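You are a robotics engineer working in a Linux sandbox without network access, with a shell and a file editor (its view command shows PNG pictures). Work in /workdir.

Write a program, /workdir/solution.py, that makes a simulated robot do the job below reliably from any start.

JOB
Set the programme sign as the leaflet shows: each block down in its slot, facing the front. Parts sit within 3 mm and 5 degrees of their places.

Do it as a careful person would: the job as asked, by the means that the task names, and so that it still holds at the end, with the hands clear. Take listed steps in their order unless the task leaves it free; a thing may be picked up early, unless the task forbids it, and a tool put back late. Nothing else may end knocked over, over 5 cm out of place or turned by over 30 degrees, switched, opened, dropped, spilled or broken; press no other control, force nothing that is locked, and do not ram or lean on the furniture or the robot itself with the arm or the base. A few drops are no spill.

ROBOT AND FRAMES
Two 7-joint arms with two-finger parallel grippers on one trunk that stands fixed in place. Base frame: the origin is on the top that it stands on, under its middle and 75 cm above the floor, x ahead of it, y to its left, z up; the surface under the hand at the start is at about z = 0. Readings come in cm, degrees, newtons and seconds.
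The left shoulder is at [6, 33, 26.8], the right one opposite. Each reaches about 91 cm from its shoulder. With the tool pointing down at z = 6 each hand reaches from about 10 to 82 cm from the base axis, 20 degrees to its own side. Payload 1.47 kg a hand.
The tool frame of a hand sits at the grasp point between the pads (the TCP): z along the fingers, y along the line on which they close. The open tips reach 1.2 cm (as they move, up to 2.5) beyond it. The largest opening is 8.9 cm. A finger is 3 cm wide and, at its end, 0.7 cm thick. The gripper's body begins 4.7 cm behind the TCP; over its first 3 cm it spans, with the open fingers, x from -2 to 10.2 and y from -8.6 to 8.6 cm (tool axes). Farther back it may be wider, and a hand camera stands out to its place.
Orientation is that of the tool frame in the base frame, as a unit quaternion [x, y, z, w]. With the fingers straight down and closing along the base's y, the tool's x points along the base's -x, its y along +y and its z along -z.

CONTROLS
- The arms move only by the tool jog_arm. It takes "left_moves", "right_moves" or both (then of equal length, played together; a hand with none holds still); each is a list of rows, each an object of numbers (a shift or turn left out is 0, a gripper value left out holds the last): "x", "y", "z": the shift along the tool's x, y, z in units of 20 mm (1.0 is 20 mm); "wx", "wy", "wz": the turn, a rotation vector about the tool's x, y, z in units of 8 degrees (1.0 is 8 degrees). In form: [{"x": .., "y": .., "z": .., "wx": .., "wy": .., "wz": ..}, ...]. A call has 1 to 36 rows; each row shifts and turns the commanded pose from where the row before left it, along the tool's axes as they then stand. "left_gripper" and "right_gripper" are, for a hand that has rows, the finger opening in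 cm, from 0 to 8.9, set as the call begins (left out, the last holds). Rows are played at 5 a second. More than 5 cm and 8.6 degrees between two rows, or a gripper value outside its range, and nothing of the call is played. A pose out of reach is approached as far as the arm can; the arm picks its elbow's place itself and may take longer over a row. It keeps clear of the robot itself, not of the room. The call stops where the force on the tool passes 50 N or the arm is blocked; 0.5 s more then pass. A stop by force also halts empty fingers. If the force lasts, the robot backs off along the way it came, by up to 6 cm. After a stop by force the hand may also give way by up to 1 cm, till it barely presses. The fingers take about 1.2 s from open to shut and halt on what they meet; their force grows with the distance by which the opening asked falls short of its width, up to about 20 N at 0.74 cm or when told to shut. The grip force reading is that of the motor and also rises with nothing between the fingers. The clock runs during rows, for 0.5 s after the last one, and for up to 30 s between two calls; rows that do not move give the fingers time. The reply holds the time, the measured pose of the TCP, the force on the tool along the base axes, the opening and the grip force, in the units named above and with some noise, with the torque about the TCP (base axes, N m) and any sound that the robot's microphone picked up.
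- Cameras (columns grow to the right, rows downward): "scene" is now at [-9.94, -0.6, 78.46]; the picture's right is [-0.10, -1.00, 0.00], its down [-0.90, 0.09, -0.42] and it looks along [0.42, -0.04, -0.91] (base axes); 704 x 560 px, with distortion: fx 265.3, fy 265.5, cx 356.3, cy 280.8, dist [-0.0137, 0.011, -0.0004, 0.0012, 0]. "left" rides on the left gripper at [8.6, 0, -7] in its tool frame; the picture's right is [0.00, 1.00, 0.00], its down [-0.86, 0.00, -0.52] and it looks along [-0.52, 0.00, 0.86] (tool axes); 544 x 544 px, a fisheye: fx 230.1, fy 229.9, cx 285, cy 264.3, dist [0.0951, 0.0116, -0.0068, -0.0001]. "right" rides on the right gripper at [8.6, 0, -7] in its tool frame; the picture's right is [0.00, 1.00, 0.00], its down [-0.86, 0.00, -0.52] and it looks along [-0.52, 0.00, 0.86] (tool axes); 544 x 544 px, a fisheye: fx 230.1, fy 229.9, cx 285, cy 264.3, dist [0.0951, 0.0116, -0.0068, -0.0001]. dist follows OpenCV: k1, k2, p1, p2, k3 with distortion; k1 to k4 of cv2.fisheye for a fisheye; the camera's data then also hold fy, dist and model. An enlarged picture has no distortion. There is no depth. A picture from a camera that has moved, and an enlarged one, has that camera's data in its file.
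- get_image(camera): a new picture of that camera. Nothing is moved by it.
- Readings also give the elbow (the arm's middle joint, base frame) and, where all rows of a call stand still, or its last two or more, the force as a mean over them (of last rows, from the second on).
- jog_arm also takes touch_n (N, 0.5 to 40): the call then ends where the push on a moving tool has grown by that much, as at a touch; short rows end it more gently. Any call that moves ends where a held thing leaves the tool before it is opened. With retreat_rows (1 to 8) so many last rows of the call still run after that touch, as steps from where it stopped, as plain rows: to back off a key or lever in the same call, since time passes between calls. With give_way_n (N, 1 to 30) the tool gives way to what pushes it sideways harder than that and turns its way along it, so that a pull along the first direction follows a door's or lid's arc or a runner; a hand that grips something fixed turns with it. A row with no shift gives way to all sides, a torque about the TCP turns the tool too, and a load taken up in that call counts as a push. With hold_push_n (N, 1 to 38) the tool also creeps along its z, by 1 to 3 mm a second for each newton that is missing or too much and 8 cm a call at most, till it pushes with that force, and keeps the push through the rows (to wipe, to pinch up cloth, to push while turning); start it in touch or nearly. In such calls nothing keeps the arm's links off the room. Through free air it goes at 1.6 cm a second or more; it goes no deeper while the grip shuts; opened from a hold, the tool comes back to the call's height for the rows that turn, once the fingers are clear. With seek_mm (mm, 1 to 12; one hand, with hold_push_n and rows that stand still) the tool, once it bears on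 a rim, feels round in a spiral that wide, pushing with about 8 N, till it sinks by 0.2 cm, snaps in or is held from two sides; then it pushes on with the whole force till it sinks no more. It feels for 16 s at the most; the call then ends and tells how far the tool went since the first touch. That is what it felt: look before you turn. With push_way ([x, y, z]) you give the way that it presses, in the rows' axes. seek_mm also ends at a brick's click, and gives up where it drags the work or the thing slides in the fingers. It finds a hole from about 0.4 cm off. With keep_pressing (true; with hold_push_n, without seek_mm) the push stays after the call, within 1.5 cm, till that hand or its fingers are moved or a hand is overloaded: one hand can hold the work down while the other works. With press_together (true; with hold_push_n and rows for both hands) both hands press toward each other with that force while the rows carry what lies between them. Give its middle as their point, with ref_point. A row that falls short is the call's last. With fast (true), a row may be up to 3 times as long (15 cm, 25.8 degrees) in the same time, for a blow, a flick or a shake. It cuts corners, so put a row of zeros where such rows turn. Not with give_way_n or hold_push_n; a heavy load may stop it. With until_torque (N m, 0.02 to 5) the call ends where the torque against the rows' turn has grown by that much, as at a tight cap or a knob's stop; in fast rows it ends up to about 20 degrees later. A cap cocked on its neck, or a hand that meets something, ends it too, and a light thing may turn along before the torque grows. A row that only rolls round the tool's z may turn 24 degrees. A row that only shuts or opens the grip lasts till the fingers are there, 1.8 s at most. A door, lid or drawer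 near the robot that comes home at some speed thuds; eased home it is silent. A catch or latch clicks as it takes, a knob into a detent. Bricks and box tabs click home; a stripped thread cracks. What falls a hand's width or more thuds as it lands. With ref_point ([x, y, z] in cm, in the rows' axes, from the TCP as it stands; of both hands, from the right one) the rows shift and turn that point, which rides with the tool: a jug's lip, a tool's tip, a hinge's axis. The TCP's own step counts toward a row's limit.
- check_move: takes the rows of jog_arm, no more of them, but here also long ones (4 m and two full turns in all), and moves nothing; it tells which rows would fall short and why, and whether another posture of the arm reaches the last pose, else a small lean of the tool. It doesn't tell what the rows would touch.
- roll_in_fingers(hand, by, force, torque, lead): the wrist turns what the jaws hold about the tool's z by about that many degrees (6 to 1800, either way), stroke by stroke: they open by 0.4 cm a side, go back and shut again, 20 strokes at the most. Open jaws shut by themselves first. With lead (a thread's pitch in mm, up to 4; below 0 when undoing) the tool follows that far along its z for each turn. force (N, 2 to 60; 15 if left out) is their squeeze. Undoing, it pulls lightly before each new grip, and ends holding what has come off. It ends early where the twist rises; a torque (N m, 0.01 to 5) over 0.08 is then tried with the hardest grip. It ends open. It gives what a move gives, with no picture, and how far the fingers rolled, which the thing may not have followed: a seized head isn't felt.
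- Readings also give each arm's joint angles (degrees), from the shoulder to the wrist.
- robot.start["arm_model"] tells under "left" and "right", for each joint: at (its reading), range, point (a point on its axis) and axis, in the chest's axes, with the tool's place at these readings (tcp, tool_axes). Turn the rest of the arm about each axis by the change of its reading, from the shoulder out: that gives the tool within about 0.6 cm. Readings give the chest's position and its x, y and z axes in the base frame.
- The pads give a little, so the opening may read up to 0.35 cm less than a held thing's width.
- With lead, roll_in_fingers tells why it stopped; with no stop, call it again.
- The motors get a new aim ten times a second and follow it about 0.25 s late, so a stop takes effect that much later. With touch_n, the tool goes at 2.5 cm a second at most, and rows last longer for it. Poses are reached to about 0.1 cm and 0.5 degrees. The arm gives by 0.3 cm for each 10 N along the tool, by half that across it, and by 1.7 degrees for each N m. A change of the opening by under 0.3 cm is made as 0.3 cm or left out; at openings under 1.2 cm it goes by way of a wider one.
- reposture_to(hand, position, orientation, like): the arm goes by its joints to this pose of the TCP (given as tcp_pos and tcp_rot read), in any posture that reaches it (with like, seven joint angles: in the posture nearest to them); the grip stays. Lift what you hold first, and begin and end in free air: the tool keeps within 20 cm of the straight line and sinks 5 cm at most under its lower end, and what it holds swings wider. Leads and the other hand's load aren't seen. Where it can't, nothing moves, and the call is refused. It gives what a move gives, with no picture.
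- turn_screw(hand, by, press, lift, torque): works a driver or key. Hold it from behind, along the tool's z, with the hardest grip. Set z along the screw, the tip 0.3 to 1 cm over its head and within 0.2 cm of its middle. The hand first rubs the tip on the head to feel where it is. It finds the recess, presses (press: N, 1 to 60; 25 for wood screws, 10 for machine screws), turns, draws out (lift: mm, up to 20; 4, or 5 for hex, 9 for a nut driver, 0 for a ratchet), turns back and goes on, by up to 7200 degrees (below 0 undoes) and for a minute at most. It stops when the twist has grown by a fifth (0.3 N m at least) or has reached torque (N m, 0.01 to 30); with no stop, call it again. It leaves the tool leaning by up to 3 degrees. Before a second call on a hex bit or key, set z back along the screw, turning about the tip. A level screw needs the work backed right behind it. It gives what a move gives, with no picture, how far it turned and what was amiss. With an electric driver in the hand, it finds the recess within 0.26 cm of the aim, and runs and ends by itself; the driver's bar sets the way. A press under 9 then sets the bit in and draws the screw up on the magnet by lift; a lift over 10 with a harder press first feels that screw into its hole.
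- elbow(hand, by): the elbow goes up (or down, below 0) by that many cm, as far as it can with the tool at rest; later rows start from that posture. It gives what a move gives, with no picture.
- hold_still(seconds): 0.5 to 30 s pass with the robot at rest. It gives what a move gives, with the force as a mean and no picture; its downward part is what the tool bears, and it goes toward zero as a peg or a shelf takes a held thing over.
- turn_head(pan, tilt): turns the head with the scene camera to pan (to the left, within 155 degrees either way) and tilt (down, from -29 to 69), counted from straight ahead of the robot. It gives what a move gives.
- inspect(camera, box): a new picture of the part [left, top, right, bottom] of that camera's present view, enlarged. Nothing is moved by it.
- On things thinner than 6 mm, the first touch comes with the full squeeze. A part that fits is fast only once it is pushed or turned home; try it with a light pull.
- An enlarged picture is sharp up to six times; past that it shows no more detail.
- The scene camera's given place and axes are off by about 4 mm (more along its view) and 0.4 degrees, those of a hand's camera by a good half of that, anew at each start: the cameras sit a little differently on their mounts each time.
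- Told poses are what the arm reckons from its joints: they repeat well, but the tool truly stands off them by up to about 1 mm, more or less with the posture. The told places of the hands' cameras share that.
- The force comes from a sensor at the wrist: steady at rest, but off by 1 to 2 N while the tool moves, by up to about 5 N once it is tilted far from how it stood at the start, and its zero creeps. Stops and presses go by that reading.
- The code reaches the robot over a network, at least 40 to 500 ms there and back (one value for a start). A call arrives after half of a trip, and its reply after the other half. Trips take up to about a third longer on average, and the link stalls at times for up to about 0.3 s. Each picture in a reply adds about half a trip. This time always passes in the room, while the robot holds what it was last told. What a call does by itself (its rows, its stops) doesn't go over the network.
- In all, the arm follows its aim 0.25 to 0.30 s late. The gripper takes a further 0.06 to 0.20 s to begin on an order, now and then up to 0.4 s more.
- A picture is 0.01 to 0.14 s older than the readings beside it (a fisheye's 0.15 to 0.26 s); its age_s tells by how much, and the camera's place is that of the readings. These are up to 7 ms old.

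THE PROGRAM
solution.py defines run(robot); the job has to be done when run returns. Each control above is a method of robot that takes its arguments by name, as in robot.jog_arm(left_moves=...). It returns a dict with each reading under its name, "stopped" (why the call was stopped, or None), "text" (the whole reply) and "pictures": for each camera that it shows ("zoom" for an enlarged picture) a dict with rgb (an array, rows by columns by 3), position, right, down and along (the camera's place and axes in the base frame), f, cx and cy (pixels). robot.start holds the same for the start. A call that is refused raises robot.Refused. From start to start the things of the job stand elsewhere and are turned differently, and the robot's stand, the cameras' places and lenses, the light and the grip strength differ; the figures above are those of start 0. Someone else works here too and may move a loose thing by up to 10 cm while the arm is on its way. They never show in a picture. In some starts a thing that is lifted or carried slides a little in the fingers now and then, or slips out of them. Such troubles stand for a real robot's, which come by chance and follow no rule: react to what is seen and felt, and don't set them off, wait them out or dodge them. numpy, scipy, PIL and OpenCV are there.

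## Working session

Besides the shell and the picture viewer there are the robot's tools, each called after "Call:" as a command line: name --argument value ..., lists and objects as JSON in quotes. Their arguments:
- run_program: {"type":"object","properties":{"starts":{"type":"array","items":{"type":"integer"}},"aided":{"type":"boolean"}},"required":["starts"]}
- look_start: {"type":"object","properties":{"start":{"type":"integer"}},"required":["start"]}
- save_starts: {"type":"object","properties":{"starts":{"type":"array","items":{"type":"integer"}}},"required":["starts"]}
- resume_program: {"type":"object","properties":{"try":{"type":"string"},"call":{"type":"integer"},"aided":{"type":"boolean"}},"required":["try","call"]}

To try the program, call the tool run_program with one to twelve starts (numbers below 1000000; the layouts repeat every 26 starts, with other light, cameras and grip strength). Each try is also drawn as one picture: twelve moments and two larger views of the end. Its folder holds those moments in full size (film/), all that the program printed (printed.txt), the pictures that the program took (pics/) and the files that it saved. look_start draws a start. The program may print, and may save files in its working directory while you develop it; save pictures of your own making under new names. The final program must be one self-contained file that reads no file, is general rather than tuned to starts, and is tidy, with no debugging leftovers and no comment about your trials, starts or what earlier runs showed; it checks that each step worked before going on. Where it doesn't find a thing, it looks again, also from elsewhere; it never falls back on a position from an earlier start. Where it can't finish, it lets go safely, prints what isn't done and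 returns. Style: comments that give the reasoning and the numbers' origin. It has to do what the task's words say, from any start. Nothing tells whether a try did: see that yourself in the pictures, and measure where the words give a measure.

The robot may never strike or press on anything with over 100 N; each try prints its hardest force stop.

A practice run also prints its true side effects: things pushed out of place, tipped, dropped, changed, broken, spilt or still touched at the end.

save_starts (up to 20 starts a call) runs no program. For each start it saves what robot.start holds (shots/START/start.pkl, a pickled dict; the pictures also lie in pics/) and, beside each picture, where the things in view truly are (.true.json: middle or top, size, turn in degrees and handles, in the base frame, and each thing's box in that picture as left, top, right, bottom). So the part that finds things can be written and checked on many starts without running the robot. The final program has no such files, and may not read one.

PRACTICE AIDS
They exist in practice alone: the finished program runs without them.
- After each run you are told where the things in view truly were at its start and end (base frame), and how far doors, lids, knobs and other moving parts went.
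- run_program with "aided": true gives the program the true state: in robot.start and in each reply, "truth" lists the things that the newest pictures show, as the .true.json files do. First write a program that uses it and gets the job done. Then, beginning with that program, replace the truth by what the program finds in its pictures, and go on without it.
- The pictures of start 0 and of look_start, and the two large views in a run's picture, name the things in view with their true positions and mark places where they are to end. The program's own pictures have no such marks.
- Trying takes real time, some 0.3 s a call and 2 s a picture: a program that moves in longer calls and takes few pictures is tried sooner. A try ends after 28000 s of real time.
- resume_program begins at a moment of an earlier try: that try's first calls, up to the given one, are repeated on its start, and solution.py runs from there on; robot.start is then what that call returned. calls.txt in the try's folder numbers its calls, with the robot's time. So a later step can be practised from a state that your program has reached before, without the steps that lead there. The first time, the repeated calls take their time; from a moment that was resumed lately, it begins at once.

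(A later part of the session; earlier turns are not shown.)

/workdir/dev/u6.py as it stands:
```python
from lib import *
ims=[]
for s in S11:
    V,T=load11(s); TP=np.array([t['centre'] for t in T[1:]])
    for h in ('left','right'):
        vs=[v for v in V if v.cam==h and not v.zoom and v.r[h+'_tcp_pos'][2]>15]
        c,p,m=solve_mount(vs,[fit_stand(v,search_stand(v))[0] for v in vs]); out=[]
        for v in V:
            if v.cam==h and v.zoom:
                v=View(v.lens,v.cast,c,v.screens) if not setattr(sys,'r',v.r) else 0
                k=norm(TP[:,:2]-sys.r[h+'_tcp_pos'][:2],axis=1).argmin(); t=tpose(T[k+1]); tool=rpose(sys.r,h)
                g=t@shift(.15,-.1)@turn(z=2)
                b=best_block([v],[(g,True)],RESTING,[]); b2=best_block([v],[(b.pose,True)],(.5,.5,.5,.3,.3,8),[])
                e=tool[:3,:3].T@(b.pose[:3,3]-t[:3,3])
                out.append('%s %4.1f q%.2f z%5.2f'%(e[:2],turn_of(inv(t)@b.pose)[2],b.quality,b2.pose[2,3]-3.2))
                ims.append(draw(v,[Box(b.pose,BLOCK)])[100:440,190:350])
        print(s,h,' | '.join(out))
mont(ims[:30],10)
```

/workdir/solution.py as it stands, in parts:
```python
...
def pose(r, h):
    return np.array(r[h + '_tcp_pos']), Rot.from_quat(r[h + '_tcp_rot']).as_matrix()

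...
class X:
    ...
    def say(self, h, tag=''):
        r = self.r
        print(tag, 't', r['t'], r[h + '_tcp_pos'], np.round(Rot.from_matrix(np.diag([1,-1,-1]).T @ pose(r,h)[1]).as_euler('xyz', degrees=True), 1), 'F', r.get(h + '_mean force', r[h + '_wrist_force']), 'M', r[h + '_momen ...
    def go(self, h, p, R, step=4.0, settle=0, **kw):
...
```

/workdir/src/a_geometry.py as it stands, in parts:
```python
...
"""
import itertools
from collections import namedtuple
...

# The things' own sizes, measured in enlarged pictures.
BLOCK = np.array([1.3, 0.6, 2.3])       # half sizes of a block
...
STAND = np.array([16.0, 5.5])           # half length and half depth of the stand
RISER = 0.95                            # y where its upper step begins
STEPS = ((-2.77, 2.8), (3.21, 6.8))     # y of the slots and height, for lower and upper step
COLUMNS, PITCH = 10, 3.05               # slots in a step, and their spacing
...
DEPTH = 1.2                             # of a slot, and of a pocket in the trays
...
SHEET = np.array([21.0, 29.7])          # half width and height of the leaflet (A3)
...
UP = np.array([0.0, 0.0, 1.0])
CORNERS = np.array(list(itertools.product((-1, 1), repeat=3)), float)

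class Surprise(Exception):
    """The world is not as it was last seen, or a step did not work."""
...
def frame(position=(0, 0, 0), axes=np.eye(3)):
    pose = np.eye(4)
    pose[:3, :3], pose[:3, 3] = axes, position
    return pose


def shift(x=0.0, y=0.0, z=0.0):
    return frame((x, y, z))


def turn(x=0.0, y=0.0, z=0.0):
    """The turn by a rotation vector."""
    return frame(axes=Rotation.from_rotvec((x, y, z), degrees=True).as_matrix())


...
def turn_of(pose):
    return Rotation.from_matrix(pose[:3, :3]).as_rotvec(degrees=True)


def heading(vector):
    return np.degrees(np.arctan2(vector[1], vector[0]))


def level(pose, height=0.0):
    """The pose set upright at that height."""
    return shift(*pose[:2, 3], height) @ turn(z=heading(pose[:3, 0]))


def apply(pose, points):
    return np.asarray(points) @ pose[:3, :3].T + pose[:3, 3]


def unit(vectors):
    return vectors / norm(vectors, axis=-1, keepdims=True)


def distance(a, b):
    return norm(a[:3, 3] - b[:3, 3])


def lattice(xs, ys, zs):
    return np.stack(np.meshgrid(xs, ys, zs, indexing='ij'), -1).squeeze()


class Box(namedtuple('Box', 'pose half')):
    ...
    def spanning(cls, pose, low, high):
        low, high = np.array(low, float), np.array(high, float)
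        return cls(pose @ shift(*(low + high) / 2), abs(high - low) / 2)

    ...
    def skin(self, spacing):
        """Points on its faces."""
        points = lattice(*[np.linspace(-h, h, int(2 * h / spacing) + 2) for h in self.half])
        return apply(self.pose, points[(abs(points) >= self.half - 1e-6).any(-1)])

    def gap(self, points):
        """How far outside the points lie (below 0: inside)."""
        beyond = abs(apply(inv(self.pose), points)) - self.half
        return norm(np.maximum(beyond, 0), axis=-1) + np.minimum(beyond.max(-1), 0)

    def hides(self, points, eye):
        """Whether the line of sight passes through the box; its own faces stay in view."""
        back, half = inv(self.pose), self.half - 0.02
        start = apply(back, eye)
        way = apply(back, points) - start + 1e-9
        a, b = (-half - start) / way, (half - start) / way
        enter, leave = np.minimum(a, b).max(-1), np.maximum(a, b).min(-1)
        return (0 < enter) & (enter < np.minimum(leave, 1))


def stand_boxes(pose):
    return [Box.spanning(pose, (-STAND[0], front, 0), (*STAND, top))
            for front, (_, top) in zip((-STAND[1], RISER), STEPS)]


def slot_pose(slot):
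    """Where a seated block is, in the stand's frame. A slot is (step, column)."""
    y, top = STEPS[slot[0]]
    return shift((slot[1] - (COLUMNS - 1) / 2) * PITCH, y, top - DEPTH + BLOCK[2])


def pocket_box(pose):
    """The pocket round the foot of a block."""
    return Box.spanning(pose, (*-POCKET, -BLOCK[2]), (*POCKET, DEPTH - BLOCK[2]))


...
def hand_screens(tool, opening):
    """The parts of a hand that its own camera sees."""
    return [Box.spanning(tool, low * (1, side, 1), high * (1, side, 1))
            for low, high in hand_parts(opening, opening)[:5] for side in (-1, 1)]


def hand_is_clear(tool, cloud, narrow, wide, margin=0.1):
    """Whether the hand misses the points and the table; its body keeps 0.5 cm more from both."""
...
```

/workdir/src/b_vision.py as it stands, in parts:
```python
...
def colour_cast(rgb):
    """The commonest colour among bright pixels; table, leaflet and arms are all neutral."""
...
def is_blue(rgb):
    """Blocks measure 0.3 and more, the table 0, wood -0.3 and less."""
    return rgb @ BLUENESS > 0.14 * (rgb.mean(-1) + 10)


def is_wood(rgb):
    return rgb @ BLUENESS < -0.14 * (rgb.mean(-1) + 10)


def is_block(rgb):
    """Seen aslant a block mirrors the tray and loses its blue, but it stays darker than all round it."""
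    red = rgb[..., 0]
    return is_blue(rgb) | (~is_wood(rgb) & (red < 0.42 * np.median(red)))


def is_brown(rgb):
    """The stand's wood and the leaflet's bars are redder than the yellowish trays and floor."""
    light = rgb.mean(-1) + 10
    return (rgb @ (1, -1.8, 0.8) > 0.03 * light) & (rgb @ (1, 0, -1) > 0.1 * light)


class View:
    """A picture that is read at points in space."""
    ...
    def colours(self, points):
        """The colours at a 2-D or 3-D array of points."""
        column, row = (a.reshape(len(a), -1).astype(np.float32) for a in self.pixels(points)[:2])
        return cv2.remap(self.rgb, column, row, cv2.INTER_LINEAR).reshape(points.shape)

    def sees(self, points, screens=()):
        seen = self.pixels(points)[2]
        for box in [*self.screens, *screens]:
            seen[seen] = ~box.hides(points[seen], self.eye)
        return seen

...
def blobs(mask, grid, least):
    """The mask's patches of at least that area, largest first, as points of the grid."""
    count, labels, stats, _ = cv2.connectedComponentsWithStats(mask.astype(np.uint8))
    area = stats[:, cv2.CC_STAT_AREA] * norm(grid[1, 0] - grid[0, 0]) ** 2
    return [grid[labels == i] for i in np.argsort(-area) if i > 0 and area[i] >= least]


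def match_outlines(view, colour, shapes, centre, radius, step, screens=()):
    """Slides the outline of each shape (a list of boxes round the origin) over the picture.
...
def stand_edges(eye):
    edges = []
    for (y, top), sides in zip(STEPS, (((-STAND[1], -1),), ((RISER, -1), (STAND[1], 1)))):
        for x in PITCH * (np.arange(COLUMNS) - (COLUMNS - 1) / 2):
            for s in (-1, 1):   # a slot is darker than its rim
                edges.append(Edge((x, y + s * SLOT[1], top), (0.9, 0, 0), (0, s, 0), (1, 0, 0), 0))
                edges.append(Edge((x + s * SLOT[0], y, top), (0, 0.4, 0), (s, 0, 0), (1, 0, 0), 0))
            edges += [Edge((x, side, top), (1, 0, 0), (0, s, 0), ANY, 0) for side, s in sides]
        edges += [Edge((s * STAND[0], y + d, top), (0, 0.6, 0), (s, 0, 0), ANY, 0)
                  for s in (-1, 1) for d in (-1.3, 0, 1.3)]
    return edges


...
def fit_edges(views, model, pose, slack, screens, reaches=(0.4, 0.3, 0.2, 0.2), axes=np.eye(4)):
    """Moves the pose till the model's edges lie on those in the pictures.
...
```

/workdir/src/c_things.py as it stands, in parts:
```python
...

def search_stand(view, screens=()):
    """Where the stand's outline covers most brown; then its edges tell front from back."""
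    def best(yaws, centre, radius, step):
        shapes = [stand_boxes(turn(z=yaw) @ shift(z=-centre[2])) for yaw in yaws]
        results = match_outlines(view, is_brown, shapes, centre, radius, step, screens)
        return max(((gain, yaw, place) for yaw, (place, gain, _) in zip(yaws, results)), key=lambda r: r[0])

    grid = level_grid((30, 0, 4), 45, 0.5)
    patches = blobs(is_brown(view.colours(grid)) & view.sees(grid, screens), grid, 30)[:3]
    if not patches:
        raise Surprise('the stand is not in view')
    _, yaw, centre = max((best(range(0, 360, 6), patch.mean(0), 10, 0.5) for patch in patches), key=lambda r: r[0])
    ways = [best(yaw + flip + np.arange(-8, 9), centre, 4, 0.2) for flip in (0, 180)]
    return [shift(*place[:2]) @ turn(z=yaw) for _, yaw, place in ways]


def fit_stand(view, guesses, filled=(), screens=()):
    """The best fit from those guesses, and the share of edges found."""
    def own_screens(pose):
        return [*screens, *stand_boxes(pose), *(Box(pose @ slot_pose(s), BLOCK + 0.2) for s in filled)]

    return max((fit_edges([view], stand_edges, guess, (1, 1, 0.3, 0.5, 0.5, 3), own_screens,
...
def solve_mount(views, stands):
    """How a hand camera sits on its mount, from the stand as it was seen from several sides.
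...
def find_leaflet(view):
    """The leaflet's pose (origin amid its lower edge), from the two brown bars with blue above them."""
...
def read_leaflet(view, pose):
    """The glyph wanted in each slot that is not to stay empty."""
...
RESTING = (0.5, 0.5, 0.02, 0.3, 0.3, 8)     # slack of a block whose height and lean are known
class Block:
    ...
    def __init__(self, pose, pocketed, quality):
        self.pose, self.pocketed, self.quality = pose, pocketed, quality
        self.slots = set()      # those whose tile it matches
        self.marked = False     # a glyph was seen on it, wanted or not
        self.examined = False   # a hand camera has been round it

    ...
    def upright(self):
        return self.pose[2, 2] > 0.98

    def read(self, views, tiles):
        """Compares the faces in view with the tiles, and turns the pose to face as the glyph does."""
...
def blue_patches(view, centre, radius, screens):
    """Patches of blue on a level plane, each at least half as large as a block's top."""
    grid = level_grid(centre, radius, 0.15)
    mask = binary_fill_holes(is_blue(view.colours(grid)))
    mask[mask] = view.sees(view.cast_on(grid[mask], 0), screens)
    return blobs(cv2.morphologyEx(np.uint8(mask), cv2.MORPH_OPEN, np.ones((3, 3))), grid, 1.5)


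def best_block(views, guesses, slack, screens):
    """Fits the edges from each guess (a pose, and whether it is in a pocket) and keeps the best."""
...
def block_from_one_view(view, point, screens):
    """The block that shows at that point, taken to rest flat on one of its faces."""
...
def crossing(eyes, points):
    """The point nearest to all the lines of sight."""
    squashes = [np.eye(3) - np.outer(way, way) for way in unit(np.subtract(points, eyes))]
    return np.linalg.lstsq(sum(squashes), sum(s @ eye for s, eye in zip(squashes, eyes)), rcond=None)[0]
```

View /workdir/dev/a.png

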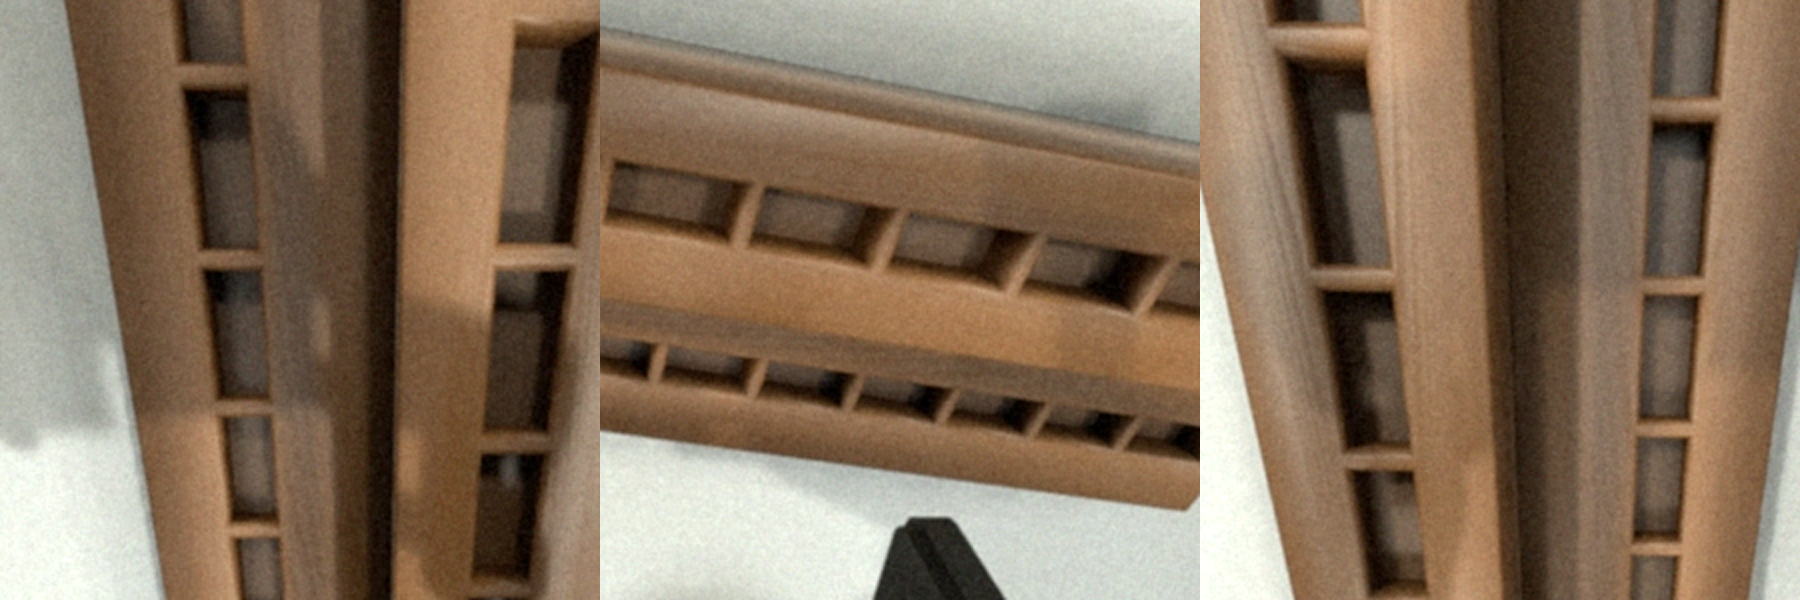

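```bash
cd /workdir; python3 - <<'E'
s=open('src/b_vision.py').read()
s=s.replace('''        for x in PITCH * (np.arange(COLUMNS) - (COLUMNS - 1) / 2):
            for s in (-1, 1):   # a slot''','''        top -= 0.17     # the rims are rounded, and show that much below the top
        for x in PITCH * (np.arange(COLUMNS) - (COLUMNS - 1) / 2):
            for s in (-1, 1):   # a slot''')
s=s.replace('''        back, half = inv(self.pose), self.half - 0.02''','''XX''')
open('src/b_vision.py','w').write(s)

s=open('src/a_geometry.py').read()
s=s.replace('''def stand_boxes(pose):
    return [Box.spanning(pose, (-STAND[0], front, 0), (*STAND, top))
            for front, (_, top) in zip((-STAND[1], RISER), STEPS)]


''','')
s=s.replace('''def pocket_box(pose):''','''def stand_boxes(pose, filled=(), grown=0.0):
    """The two steps, and the blocks in the filled slots."""
    return ([Box.spanning(pose, (-STAND[0], front, 0), (*STAND, top))
             for front, (_, top) in zip((-STAND[1], RISER), STEPS)]
            + [Box(pose @ slot_pose(slot), BLOCK + grown) for slot in filled])


def pocket_box(pose):''')
s=s.replace('''def apply(pose, points):''','''def raised(pose, by):
    return shift(z=by) @ pose


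def at_height(pose, height):
    return raised(pose, height - pose[2, 3])


def apply(pose, points):''')
s=s.replace('''def lattice(''','''def angle(a, b):
    return norm(turn_of(inv(a) @ b))


def lattice(''')
s=s.replace("CORNERS =","DOWN = np.diag([1.0, -1.0, -1.0, 1.0])  # a tool that points down, its camera towards +x\nCORNERS =")
open('src/a_geometry.py','w').write(s)

s=open('src/c_things.py').read()
s=s.replace('''def search_stand(view, screens=()):
    """Where the stand's outline covers most brown; then its edges tell front from back."""
    def best(yaws, centre, radius, step):
        shapes = [stand_boxes(turn(z=yaw) @ shift(z=-centre[2])) for yaw in yaws]
        results = match_outlines(view, is_brown, shapes, centre, radius, step, screens)
''','''def search_stand(view, filled=(), screens=()):
    """Two rough poses, half a turn apart, where the outline covers most of the stand's colours."""
    def colour(rgb):
        return is_brown(rgb) | is_blue(rgb) if filled else is_brown(rgb)

    def best(yaws, centre, radius, step):
        shapes = [stand_boxes(turn(z=yaw) @ shift(z=-centre[2]), filled) for yaw in yaws]
        results = match_outlines(view, colour, shapes, centre, radius, step, screens)
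''').replace("patches = blobs(is_brown(view.colours(grid)) & view.sees(grid, screens), grid, 30)[:3]","patches = blobs(colour(view.colours(grid)) & view.sees(grid, screens), grid, 30)[:3]")
s=s.replace('''    def own_screens(pose):
        return [*screens, *stand_boxes(pose), *(Box(pose @ slot_pose(s), BLOCK + 0.2) for s in filled)]
''','''    def own_screens(pose):
        return [*screens, *stand_boxes(raised(pose, -0.17), filled, 0.3)]
''')
s+='''
def block_from_views(views, near, screens, seats):
    """The block near that point, in whatever pose, from two or more views. `seats` are likely poses."""
    eyes, points = [view.eye for view in views], []
    for view in views:
        middles = [patch.mean(0) for patch in blue_patches(view, near, 6, screens)]
        if not middles:
            return None
        points.append(min(middles, key=lambda middle: norm(middle - near)))
    centre = crossing(eyes, points)
    # Flat on each face, and leaning: the top's direction in steps of 20 degrees, rolled about it.
    turns = [turn(z=yaw) @ rest for rest in (np.eye(4), turn(x=90), turn(y=90)) for yaw in range(0, 180, 10)]
    turns += [turn(z=yaw) @ turn(x=lean) @ turn(z=roll) for lean in (15, 35, 55, 75)
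              for yaw in np.arange(0, 360, 20 / np.sin(np.radians(lean + 10))) for roll in range(0, 180, 30)]
    shapes = [[Box(t, BLOCK)] for t in turns]
    results = list(zip(*[match_outlines(view, is_block, shapes, centre, 1.2, 0.12, screens) for view in views]))
    order = np.argsort([-sum(gain for _, gain, _ in result) for result in results])
    guesses = [(shift(*crossing(eyes, [place for place, _, _ in results[i]])) @ turns[i], False) for i in order[:6]]
    guesses += [(seat, True) for seat in seats if norm(seat[:3, 3] - centre) < 2.5]
    return best_block(views, guesses, (0.5, 0.5, 0.5, 10, 10, 10), screens)

'''
open('src/c_things.py','w').write(s)
E
cat > src/d_arm.py <<'E'

# ---------------------------------------------------------------- the arms

HOVER = 5.6     # lifts a finger tip, or a held block's foot, clear of the blocks in the trays
SPARE = 1.6     # how much wider than a block the fingers open
TOUCH = 4.0     # a touch; the force reading is off by up to 2 N while the tool moves


def enlarge(robot, camera, view, points):
    """An enlarged picture of the part of that camera's view that holds the points."""
    pixels = np.column_stack(view.pixels(points)[:2])
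    size = np.array(view.rgb.shape[1::-1])
    half = size / 2 * np.clip(max(np.ptp(pixels, axis=0) / size), 1 / 6, 1)     # sharp up to six times
    middle = np.clip((pixels.min(0) + pixels.max(0)) / 2, half, size - half)
    box = [int(value) for value in (*(middle - half), *(middle + half))]
    return robot.inspect(camera=camera, box=box)['pictures']['zoom']


class Arm:
    """One arm and its camera. Its moves are laid out round its own shoulder."""

    def __init__(self, robot, name):
        self.robot, self.name = robot, name
        self.side = 1 if name == 'left' else -1
        self.shoulder = np.array([6.0, 33.0 * self.side])
        self.note(robot.start)
        picture = robot.start['pictures'][name]
        self.cast = colour_cast(picture['rgb'])
        self.camera = View(picture, self.cast)
        self.mount = inv(self.tool) @ self.camera.pose
        self.correction = np.eye(4)
        self.parked = False
        self.gripped = None     # the opening while it holds a block

    def note(self, reply):
        axes = Rotation.from_quat(reply[self.name + '_tcp_rot']).as_matrix()
        self.tool = frame(reply[self.name + '_tcp_pos'], axes)
        self.opening = reply[self.name + '_grip_width']
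        self.parked = False
        return reply['stopped']

    def foresee(self, tool):
        """The camera's view from that pose of the tool, without its picture."""
        view = copy.copy(self.camera)
        view.pose = tool @ self.mount @ self.correction
        view.eye, view.screens = view.pose[:3, 3], hand_screens(tool, self.opening)
        return view

    def look(self, points=None):
        """A new picture, enlarged to the points if there are any."""
        if points is None:
            picture = self.robot.get_image(camera=self.name)['pictures'][self.name]
        else:
            picture = enlarge(self.robot, self.name, self.foresee(self.tool), points)
        return View(picture, self.cast, self.correction, hand_screens(self.tool, self.opening))

    def polar(self, tool):
        """Radius and azimuth about the shoulder, and the twist of the last joint."""
        way = tool[:2, 3] - self.shoulder
        return np.array([norm(way), heading(way), (heading(tool[:3, 1]) - heading(way) + 270) % 360 - 180])

    def from_polar(self, radius, azimuth, twist, height):
        return shift(*self.shoulder) @ turn(z=azimuth) @ shift(radius, 0, height) @ turn(z=twist) @ DOWN

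    def may_reach(self, tool):
        """A quick guess that spares calls of check_move. The last joint ends at 175 degrees."""
        wrist, _, twist = self.polar(tool @ shift(z=-20))
        return 15 < wrist < 73 and max(abs(twist), abs(self.polar(tool)[2])) < 171 and tool[2, 2] < -0.45

    def entry(self, tool):
        """The pose, high up and well short of the leaflet, from which the hand goes to that one."""
        radius, azimuth, twist = self.polar(tool)
        return self.from_polar(np.clip(radius, 24, 32), azimuth, twist, max(24, tool[2, 3]))

    def route(self, start, end, height):
        """Poses from above one pose to above the other, round the shoulder and within the twist's range."""
        ends = np.array([self.polar(start), self.polar(end)])
        leans = [inv(self.from_polar(*polar, pose[2, 3])) @ pose for polar, pose in zip(ends, (start, end))]
        ends[:, 0] = np.maximum(ends[:, 0], 23)
        poses = [self.from_polar(*(ends[0] + part * (ends[1] - ends[0])), height) @ leans[0]
                 @ turn(*part * turn_of(inv(leans[0]) @ leans[1])) for part in np.linspace(0, 1, 9)]
        return [at_height(start, min(height, start[2, 3] + HOVER)), *poses, at_height(end, height)]

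    def rows(self, poses, length=4.0, turning=8.0):
        rows = []
        for start, end in zip([self.tool, *poses], poses):
            way, about = (inv(start) @ end)[:3, 3], turn_of(inv(start) @ end)
            count = int(max(norm(way) / length, norm(about) / turning)) + 1
            for i in range(count):
                step = np.r_[apply(turn(*-about * i / count), way) / 2, about / 8] / count    # 2 cm, 8 degrees
                rows.append(dict(zip(('x', 'y', 'z', 'wx', 'wy', 'wz'), step.tolist())))
        return rows

    def check(self, poses):
        return self.robot.check_move(**{self.name + '_moves': self.rows(poses, 200, 200)})['text']

    def can_follow(self, poses):
        return 'every row is in reach' in self.check(poses)

    def jog(self, rows, **options):
        """Plays the rows; returns why they were stopped, if they were."""
        for first in range(0, len(rows), 36):
            stopped = self.note(self.robot.jog_arm(**{self.name + '_moves': rows[first:first + 36]}, **options))
            if self.gripped and self.opening < self.gripped - 0.4:
                self.gripped = None
                raise Surprise('the block slipped out of the fingers')
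            if stopped:
                return stopped
        return None

    def move(self, poses, **options):
        """A move through free air. The two still rows let the arm, which lags, come to rest."""
        stopped = self.jog(self.rows(poses) + [{'x': 0}] * 2, **options)
        if stopped or distance(self.tool, poses[-1]) > 1.0:
            raise Surprise('the %s hand did not get through (%s)' % (self.name, stopped))

    def settle(self, tool):
        """A long move lands up to 1 mm off; a short one after it within 0.2 mm."""
        if distance(self.tool, tool) > 0.03 or angle(self.tool, tool) > 0.25:
            self.move([tool])

    def feel(self, tool):
        """Goes slowly to the pose or to a touch; returns how far above the pose it ended."""
        self.jog(self.rows([tool], 0.5) + [{'x': 0}], touch_n=TOUCH)
        return self.tool[2, 3] - tool[2, 3]

    def set_fingers(self, opening):
        self.gripped = None
        self.jog([{'x': 0}] * 4, **{self.name + '_gripper': float(opening)})

    def withdraw(self):
        """Straight up, and then in to the entry pose."""
        if self.tool[2, 3] < 22 or self.polar(self.tool)[0] > 44:
            lift = np.clip(20 - self.tool[2, 3], 0, HOVER + 1)
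            self.jog(self.rows([raised(self.tool, lift), self.entry(self.tool)]))

    def reposture(self, tool, like):
        self.withdraw()
        orientation = Rotation.from_matrix(tool[:3, :3]).as_quat().tolist()
        self.note(self.robot.reposture_to(hand=self.name, position=tool[:3, 3].tolist(), orientation=orientation,
                                          like=[float(joint) for joint in like]))

    def enter(self, tool):
        """Goes to the entry pose with the elbow up, whatever it drifted to in earlier moves."""
        entry = self.entry(tool)
        if distance(self.tool, entry) > 2 or angle(self.tool, entry) > 10:
            radius, azimuth, twist = self.polar(entry)
            self.reposture(entry, (-self.side * azimuth, 2.2 * (radius - 46), 0, 195 - 1.7 * radius, 0, 72,
                                   self.side * twist))

    def park(self):
        """Out to the side with the elbow outwards, where it hides least from the head camera."""
        if not self.parked:
            self.reposture(self.from_polar(42.5, 19 * self.side, -35 * self.side, 29), (75, -45, -68, 112, -41, 92, 0))
            self.parked = True


def grips(pose):
    """Ways to hold a block that lies so, best first: the tool in the block's frame, and the width."""
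    found = []
    for axis, sign in itertools.product(range(3), (1, -1)):
        closing = sign * pose[:3, axis]
        if abs(closing[2]) > 0.72:
            continue
        down = unit(closing * closing[2] - UP)
        plumb = frame(pose[:3, 3], np.column_stack([np.cross(closing, down), closing, down]))
        below = abs(down @ pose[:3, :3]) @ BLOCK
        deepest = min(below - 0.25, 2.6 - below)    # clear of the ground, and of a pocket's or slot's rim
        face = apply(pose, lattice(*[0 if i == axis else np.arange(0.1 - h, h, 0.2) for i, h in enumerate(BLOCK)]))
        for tilt, aside in itertools.product(range(-60, 61, 15), (0, -0.45, 0.45, -0.9, 0.9, -1.5, 1.5)):
            tip = deepest - 1.5 * abs(np.sin(np.radians(tilt)))     # a finger's corner goes deepest
            tool = plumb @ shift(aside, 0, tip) @ turn(y=tilt) @ shift(z=-2.5)
            local = apply(inv(tool), face)
            touched = face[(abs(local[..., 0]) < 1.5) & (abs(local[..., 2] - 0.5) < 2)]
            if len(touched) * 0.2 ** 2 > 0.8:       # cm2 under a pad
                cost = (abs(tilt) / 15 + 2 * (axis != 1) + abs(aside) + 25 / len(touched)
                        + abs((touched.mean(0) - pose[:3, 3]) @ plumb[:3, 0]))
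                found.append((cost, inv(pose) @ tool, 2 * BLOCK[axis]))
    return [(grip, width) for _, grip, width in sorted(found, key=lambda f: f[0])]

E
cat > src/e_job.py <<'E'

# ---------------------------------------------------------------- the job

GOOD_FIT = 0.7      # share of the edges found; a right pose gives 0.8 and more, a wrong one about 0.5


class Job:
    def __init__(self, robot):
        self.robot = robot
        self.arms = [Arm(robot, 'left'), Arm(robot, 'right')]
        self.cast = colour_cast(robot.start['pictures']['scene']['rgb'])
        self.head_correction = np.eye(4)
        self.leaflet = self.stand = None
        self.tiles, self.filled = {}, set()
        self.blocks, self.pockets, self.spots, self.unsearched = [], [], [], []
        self.calibrated = False

    # ------------------------------------------------------------ what stands where

    def sheet(self):
        return Box.spanning(self.leaflet, (-SHEET[0], -0.2, 0), (SHEET[0], 0.5, SHEET[1]))

    def others(self, block=None):
        return [Box(other.pose, BLOCK) for other in self.blocks if other is not block]

    def explained(self, block=None):
        """The boxes that account for blue in a picture, apart from that block."""
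        boxes = self.others(block) + stand_boxes(self.stand, self.filled)[2:]
        return [self.sheet()] + [Box(box.pose, box.half + 0.2) for box in boxes]

    def cloud(self, block=None):
        """Points on all that a hand could run into, apart from that block."""
        small = self.others(block) + [pocket_box(pose) for pose in self.pockets]
        return np.concatenate([self.sheet().skin(1.5)] + [box.skin(0.55) for box in small + stand_boxes(self.stand, self.filled)])

    def note_pocket(self, block):
        if block.pocketed:
            self.pockets = [pose for pose in self.pockets if distance(pose, block.pose) > 2.5] + [block.pose]

    def head_view(self, whole=None, points=None):
        if whole is None:
            picture = self.robot.get_image(camera='scene')['pictures']['scene']
        else:
            picture = enlarge(self.robot, 'scene', whole, points)
        return View(picture, self.cast, self.head_correction)

    def find_stand(self, view, screens=()):
        screens = [self.sheet(), *screens]
        pose, quality = fit_stand(view, search_stand(view, self.filled, screens), self.filled, screens)
        if quality < 0.6:
            raise Surprise('the stand is not seen well enough')
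        return pose

    def survey(self):
        """Parks the hands and finds everything anew with the head camera."""
        for arm in self.arms:
            arm.park()
        whole = self.head_view()
        self.leaflet = find_leaflet(whole)
        if not self.tiles:
            close = self.head_view(whole, self.sheet().corners())
            self.tiles = read_leaflet(close, find_leaflet(close))
        rough = search_stand(whole, self.filled, [self.sheet()])[0]
        close = self.head_view(whole, Box.spanning(rough, (*-STAND - 4, 0), (*STAND + 4, 10)).corners())
        seen = self.find_stand(close)
        if not self.calibrated:
            self.stand = level(seen)
            for arm in self.arms:
                self.calibrate(arm)
            self.calibrated = True
            return self.survey()
        if distance(seen, self.stand) < 2 and angle(seen, self.stand) < 2:
            # The stand has not moved since a hand measured it: the difference is the head camera's error.
            self.head_correction = self.head_correction @ inv(close.pose) @ self.stand @ inv(seen) @ close.pose
            whole, close = (View(view.lens, self.cast, self.head_correction) for view in (whole, close))
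        else:
            self.stand = level(seen)
        self.filled = {slot for slot in self.filled if self.top_is_blue(close, slot)}
        self.blocks = []
        places = [patch.mean(0) for patch in blue_patches(whole, (22, 0, 3.5), 60, self.explained())]
        places = np.reshape([place for place in places if 5 < place[0] < 62], (-1, 3))
        while len(places):
            # One sharp enlargement holds a tray and a bit more.
            group = norm(places - places[places[:, 1].argmax()], axis=1) < 28
            corners = np.concatenate([Box(shift(*place), np.full(3, 3.5)).corners() for place in places[group]])
            close = self.head_view(whole, corners)
            for place in places[group]:
                self.notice(close, place, 5)
            places = places[~group]
        self.spots = self.bare_spots(whole)
        # The head camera cannot see behind the shoulders, the stand and its own pole.
        self.unsearched = [np.array([x, y, 3.0]) for x, y in ((18, 45), (18, -45), (34, 0), (16, 16), (16, -16),
                                                                (38, 35), (38, -35))]

    def top_is_blue(self, view, slot):
        top = apply(self.stand @ slot_pose(slot), lattice(np.linspace(-1, 1, 11), np.linspace(-0.3, 0.3, 5), BLOCK[2]))
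        return is_block(view.colours(top)).mean() > 0.6

    def notice(self, view, place, radius):
        """Adds the blocks round that place that are not yet known."""
        for patch in blue_patches(view, place, radius, self.explained()):
            point = patch.mean(0)
            if norm(point - place) < radius - 2.5 and all(box.gap(point) > 0.6 for box in self.others()):
                block = block_from_one_view(view, point, self.explained())
                block.read([view], self.tiles)
                self.blocks.append(block)
                self.note_pocket(block)

    def bare_spots(self, view):
        """Places with 3 cm of bare table all round, away from the arms' bases and the table's edges."""
        grid = lattice(np.arange(8, 54, 0.5), np.arange(-44, 44, 0.5), 0)
        rgb = view.colours(grid)
        bare = ~is_wood(rgb) & ~is_block(rgb) & view.sees(grid, [self.sheet()])
        room = 0.5 * cv2.distanceTransform(np.pad(np.uint8(bare), 1), cv2.DIST_L2, 5)[1:-1, 1:-1]
        spots = []
        for i in np.argsort(-room, axis=None)[:np.sum(room > 3)]:
            spot = grid.reshape(-1, 3)[i]
            if (all(norm(spot[:2] - arm.shoulder) > 21 for arm in self.arms)
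                    and all(norm(spot - other) > 5 for other in spots)):
                spots.append(spot)
        return spots

    # ------------------------------------------------------------ looking with the hands

    def nearest_arms(self, point):
        return sorted(self.arms, key=lambda arm: norm(point[:2] - arm.shoulder))

    def approach(self, arm, tool, onward=()):
        """Brings the arm to its entry pose, if it can go from there to the tool's pose and on."""
        for other in self.arms:
            if other is not arm:
                other.park()
        if arm.opening > 3.2:
            arm.set_fingers(2 * BLOCK[1] + SPARE)
        if 'no clear posture' in arm.check([tool]):
            return False
        try:
            arm.enter(tool)
        except self.robot.Refused:
            return False
        return arm.can_follow([raised(tool, HOVER), tool, *onward])

    def calibrate(self, arm):
        """Corrects the hand camera's given place from views of the stand from all sides."""
        views, stands = [], []
        for yaw in (0, 90, 180, 270):
            tool = self.stand @ turn(z=yaw) @ shift(-3, 0, 17) @ DOWN
            if arm.may_reach(tool) and hand_is_clear(tool, self.cloud(), 0, 3) and self.approach(arm, tool):
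                arm.move([raised(tool, 3), tool])
                views.append(arm.look())
                stands.append(self.find_stand(views[-1]))
        if len(views) < 2:
            raise Surprise('the %s hand cannot look at the stand' % arm.name)
        correction, stand, miss = solve_mount(views, stands)
        if miss > 0.25:
            raise Surprise('the stand has moved')
        arm.correction, self.stand = arm.correction @ correction, stand

    def view_from(self, point, azimuth, block=None):
        """Puts a hand camera where it looks down on the point from about that side; returns its arm."""
        cloud, near = self.cloud(), Box(shift(*point), np.full(3, 1.6)).corners()
        screens = self.others(block) + [self.sheet()] + stand_boxes(self.stand, self.filled)
        for (aside, out), arm, twist in itertools.product(
                ((0, 13), (-30, 13), (30, 13), (0, 8), (-50, 12), (50, 12), (-40, 6), (40, 6)),
                self.nearest_arms(point), (-35, 35, 0, -75, 75)):
            eye = shift(*point) @ turn(z=azimuth + aside) @ shift(out, 0, 18)
            tool = eye @ turn(z=twist) @ DOWN @ shift(*-arm.mount[:3, 3])
            view = arm.foresee(tool)
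            if (arm.may_reach(tool) and view.sees(near).all() and view.sees(point[None] + 0.5 * UP, screens).all()
                    and way_is_clear(tool, cloud, 0, 3) and self.approach(arm, tool)):
                arm.move([raised(tool, HOVER), tool])
                return arm
        return None

    def examine(self, block):
        """Goes round a block with a hand camera till its pose is sure and its glyph read, or all is seen."""
        block.examined, views = True, []
        front = heading(-block.pose[:3, 1]) if abs(block.pose[2, 1]) < 0.7 else heading(block.pose[:3, 0])
        seats = self.pockets + [self.stand @ slot_pose(slot) for slot in self.tiles if slot not in self.filled]
        for side in (0, 180, 90, 270):
            point = block.pose[:3, 3]
            arm = self.view_from(point, front + side, block)
            if arm is None:
                continue
            views.append(arm.look(Box(shift(*point), np.full(3, 3.5)).corners()))
            if len(views) > 1:
                found = block_from_views(views, point, self.explained(block), seats)
                if found is None:
                    break
                block.pose, block.pocketed, block.quality = found.pose, found.pocketed, found.quality
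                block.slots = set()
                block.read(views, self.tiles)
                if block.quality > GOOD_FIT and (block.slots or not block.upright()):
                    return
        if len(views) < 2 or found is None or block.quality < 0.5:
            self.blocks.remove(block)

    def block_for(self, slot):
        """A block for the slot, or else one that has to be stood up to be read; looks further till there is one."""
        while True:
            for block in self.blocks[:]:
                if not block.pocketed and not block.examined:
                    self.examine(block)
            fitting = [block for block in self.blocks if slot in block.slots]
            if fitting:
                goal = self.stand @ slot_pose(slot)
                return min(fitting, key=lambda block: (block.pocketed, distance(block.pose, goal)))
            face_down = [block for block in self.blocks if not block.marked and not block.upright()]
            if face_down:
                return face_down[0]
            unread = sorted((b for b in self.blocks if not b.slots and not b.examined), key=lambda b: b.marked)
            if unread and not (unread[0].marked and self.unsearched):
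                self.examine(unread[0])
            elif self.unsearched:
                place = self.unsearched.pop(0)
                arm = self.view_from(place + 3 * UP, 90 * np.sign(place[1]))
                if arm:
                    self.notice(arm.look(), place, 16)
            else:
                return None

    # ------------------------------------------------------------ planning

    def carrying(self, arm, start, end, held, cloud):
        """The way from one pose of the tool to the other, as low as is safe; None if there is none."""
        hanging = max(tool[2, 3] - Box(tool @ held, BLOCK).corners()[:, 2].min() for tool in (start, end))
        tallest = max(box.corners()[:, 2].max() for box in self.others() + stand_boxes(self.stand, self.filled))
        for extra in (1.2, 5, 9):
            poses = arm.route(start, end, tallest + hanging + extra)
            if all(hand_is_clear(tool, cloud, 0, 3, 0.5) and self.sheet().gap(apply(tool, held[:3, 3])) > 3.5
                   for tool in poses[1:]):
                return poses + [end]
        return None

    def rests(self, block, slot):
        """Poses on the bare table in which to set the block down, from upright to how it lies now."""
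        goal = self.stand @ slot_pose(slot)
        spots = sorted(self.spots, key=lambda spot: norm(spot - goal[:3, 3]))
        spots = [spot for spot in spots if all(box.gap(spot) > 4 for box in self.others(block))][:8]
        flat = [np.eye(4), turn(x=-90), turn(y=90), turn(y=-90), turn(x=90)]    # up, face up, sides, face down
        for kinds in (flat[:1], flat[1:4], flat[4:]):
            yield (shift(*spot[:2], abs(kind[2, :3]) @ BLOCK) @ turn(z=yaw) @ kind
                   for spot in spots for kind in kinds for yaw in range(0, 360, 30))

    def leads_on(self, rest, slot, cloud):
        """Whether a block stood up so can go to its slot with the tool pointing straight down."""
        goal = self.stand @ slot_pose(slot)
        return rest[2, 2] < 0.9 or any(
            all(arm.may_reach(tool) and 20 < arm.polar(tool)[0] < 68 for tool in (rest @ grip, goal @ grip))
            and way_is_clear(rest @ grip, cloud, 2 * BLOCK[1], 2 * BLOCK[1] + SPARE, 0.5)
            for arm in self.arms for grip in (shift(z=BLOCK[2]) @ turn(z=yaw) @ DOWN for yaw in (0, 180)))

    def open_goals(self, arm, goals, grip, width, cloud):
        """The first few goals at which the hand, holding the block so, has room and may reach."""
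        return list(itertools.islice((goal for goal in goals if arm.may_reach(goal @ grip)
                                      and way_is_clear(goal @ grip, cloud, width, width + 1)), 4))

    def plan(self, block, slot):
        """Chooses arm, grip and goal, and brings the arm to its entry pose. The goal None is the slot."""
        cloud, seat = self.cloud(block), self.stand @ slot_pose(slot)
        ways = [(arm, grip, width) for arm in self.nearest_arms(block.pose[:3, 3]) for grip, width in grips(block.pose)
                if arm.may_reach(block.pose @ grip) and way_is_clear(block.pose @ grip, cloud, width, width + SPARE)]
        unreached = set()
        for direct, goals in zip((True, False, False, False), ([seat], *self.rests(block, slot))):
            if direct and (slot not in block.slots or block.restage):
                continue
            goals = [goal for goal in goals if direct or self.leads_on(goal, slot, cloud)]
            for i, (arm, grip, width) in enumerate(ways):
                if i in unreached or (direct and (width > 2 * BLOCK[1] or grip[2, 2] > -0.85)):
                    continue
                tool = block.pose @ grip
                for goal in self.open_goals(arm, goals, grip, width, cloud):
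                    poses = self.carrying(arm, tool, goal @ grip, inv(grip), cloud)
                    if poses and not self.approach(arm, tool):
                        unreached.add(i)
                        break
                    if poses and arm.can_follow([raised(tool, HOVER), tool, *poses]):
                        return arm, grip, width, None if direct else goal
        return None

    # ------------------------------------------------------------ handling

    def pick(self, arm, block, grip, width):
        """Measures the block from just above it and takes it; returns its pose in the tool's frame."""
        arm.move([raised(block.pose @ grip, HOVER + 3), raised(block.pose @ grip, HOVER)],
                 **{arm.name + '_gripper': width + SPARE})
        view = arm.look(Box(block.pose, BLOCK + 1.2).corners())
        screens = self.explained(block) + block.screens(block.pose)
        centre = block.pose[:3, 3]
        place, gain, _ = match_outlines(view, is_block, [[Box(shift(*-centre) @ block.pose, BLOCK)]], centre, 1.5, 0.06,
                                        screens)[0]
        guesses = [(block.pose, block.pocketed), (shift(*place - centre) @ block.pose, block.pocketed)]
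        found = best_block([view], guesses, RESTING, self.explained(block))
        if found.quality < GOOD_FIT or gain < 1.5:
            raise Surprise('a block is not where it was')
        block.pose = found.pose
        self.note_pocket(block)
        tool = block.pose @ grip
        arm.move([raised(tool, 3.2)])
        if arm.feel(tool) > 0.3:
            raise Surprise('the fingers met something above the block')
        arm.settle(tool)
        off = inv(arm.tool) @ tool
        arm.set_fingers(0)
        if not -0.4 < arm.opening - width < 0.2:    # the pads give by up to 0.35 cm
            arm.set_fingers(width + SPARE)
            raise Surprise('the fingers did not close on the block')
        arm.gripped = arm.opening
        # The pads square and centre the block; an error along them stays.
        return shift(off[0, 3], 0, off[2, 3]) @ turn(y=turn_of(off)[1]) @ inv(grip)

    def find_held(self, arm, held):
        """Where the block now is in the fingers."""
        view = arm.look(Box(arm.tool @ held, BLOCK + 0.8).corners())
        view.screens = []
        pose, quality = fit_edges([view], block_edges, arm.tool @ held, (0.5, 0.1, 0.5, 0.3, 8, 0.3), lambda pose: (),
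                                  axes=arm.tool)
        self.debug_held = (inv(arm.tool) @ pose, quality)
        return held

    def insert(self, arm, block, held, slot):
        """Carries the held block to its slot and feels it in. Returns None, or else how it is now held."""
        for _ in range(4):
            # Look from between the steps, where no other block stands behind the held one.
            seat = slot_pose(slot)
            camera = apply(seat @ inv(held), arm.mount[:3, 3])[0]
            lookout = self.stand @ shift(np.clip(camera, -13, 13) - camera, 0.2 - seat[1, 3]) @ seat @ inv(held)
            ways = [self.carrying(arm, arm.tool, end, held, self.cloud(block))
                    for end in (lookout, self.stand @ seat @ inv(held))]
            way = next((way[:-1] for way in ways if way and arm.can_follow(way[:-1])), None)
            if way is None:
                break
            arm.move(way)
            before, seen = self.stand, self.find_stand(arm.look(), [Box(arm.tool @ held, BLOCK + 0.5)])
            self.stand = level(seen)
            if distance(before, self.stand) > 2 or angle(before, self.stand) > 4:
                continue
            held = self.find_held(arm, held)
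            tool = shift(*(seen @ seat - self.stand @ seat)[:3, 3]) @ self.stand @ seat @ inv(held)
            above, ready = at_height(tool, arm.tool[2, 3]), raised(tool, DEPTH + 0.4)
            if not (way_is_clear(tool, self.cloud(block), 2 * BLOCK[1], 2 * BLOCK[1] + 1, 0.03)
                    and arm.can_follow([above, tool])):
                break
            arm.move([above])
            if arm.feel(ready) < 0.2:
                arm.settle(ready)
            if arm.feel(raised(tool, -0.2)) > 0.45:
                arm.jog([{'x': 0}] * 3, hold_push_n=8, seek_mm=4, push_way=(-arm.tool[2, :3]).tolist())
            if abs(arm.tool[2, 3] - tool[2, 3]) < 0.3:
                arm.set_fingers(2 * BLOCK[1] + 1)
                self.blocks.remove(block)
                self.check_seated(arm, slot)
                return None
        return held

    def check_seated(self, arm, slot):
        arm.move([raised(arm.tool, 4)])
        arm.move([raised(arm.tool, 2)], **{arm.name + '_gripper': 2 * BLOCK[1] + SPARE})
        seat = self.stand @ slot_pose(slot)
        view = arm.look(Box(seat, BLOCK + 1.2).corners())
        found = best_block([view], [(seat, True)], (0.3, 0.3, 0.3, 2, 2, 2), stand_boxes(self.stand, self.filled)[2:])
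        self.debug_seated = (inv(seat) @ found.pose, found.quality)
        if found.quality < 0.5 or distance(found.pose, seat) > 0.4:
            raise Surprise('the block does not sit in its slot')
        self.filled.add(slot)

    def set_down(self, arm, block, held, goals):
        """Sets the held block down by touch at the first goal in reach."""
        cloud, width = self.cloud(block), arm.gripped
        for goal in goals:
            tool = goal @ inv(held)
            way = (self.open_goals(arm, [goal], inv(held), width, cloud)
                   and self.carrying(arm, arm.tool, tool, held, cloud))
            if way and arm.can_follow(way):
                arm.move(way[:-1] + [raised(tool, 2.0)])
                height = arm.feel(raised(tool, -1.0)) - 1.0
                arm.set_fingers(width + 1)
                arm.move([raised(arm.tool, HOVER)])
                if abs(height) > 0.3:
                    raise Surprise('the block did not come down as it was held')
                block.pose, block.pocketed, block.examined, block.restage = goal, False, bool(block.slots), False
                return
        raise Surprise('there is no place to set the block down')

    def fill(self, slot):
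        """Takes one step towards filling the slot; False if there is none to take."""
        block = self.block_for(slot)
        if block is None:
            return False
        seat = self.stand @ slot_pose(slot)
        if slot in block.slots and distance(block.pose, seat) < 0.3 and angle(block.pose, seat) < 5:
            self.blocks.remove(block)
            self.filled.add(slot)
            return True
        planned = self.plan(block, slot)
        if planned is None:
            return False
        arm, grip, width, goal = planned
        held = self.pick(arm, block, grip, width)
        if goal is None:
            held = self.insert(arm, block, held, slot)
        if held is not None:
            rests = (rest for kind in self.rests(block, slot) for rest in kind
                     if self.leads_on(rest, slot, self.cloud(block)))
            self.set_down(arm, block, held, itertools.chain([] if goal is None else [goal], rests))
        return True

    def work(self):
        """Fills the slots, the lower step first: blocks on the upper one would be in the hand's way."""
        for _ in range(4 * len(self.tiles)):
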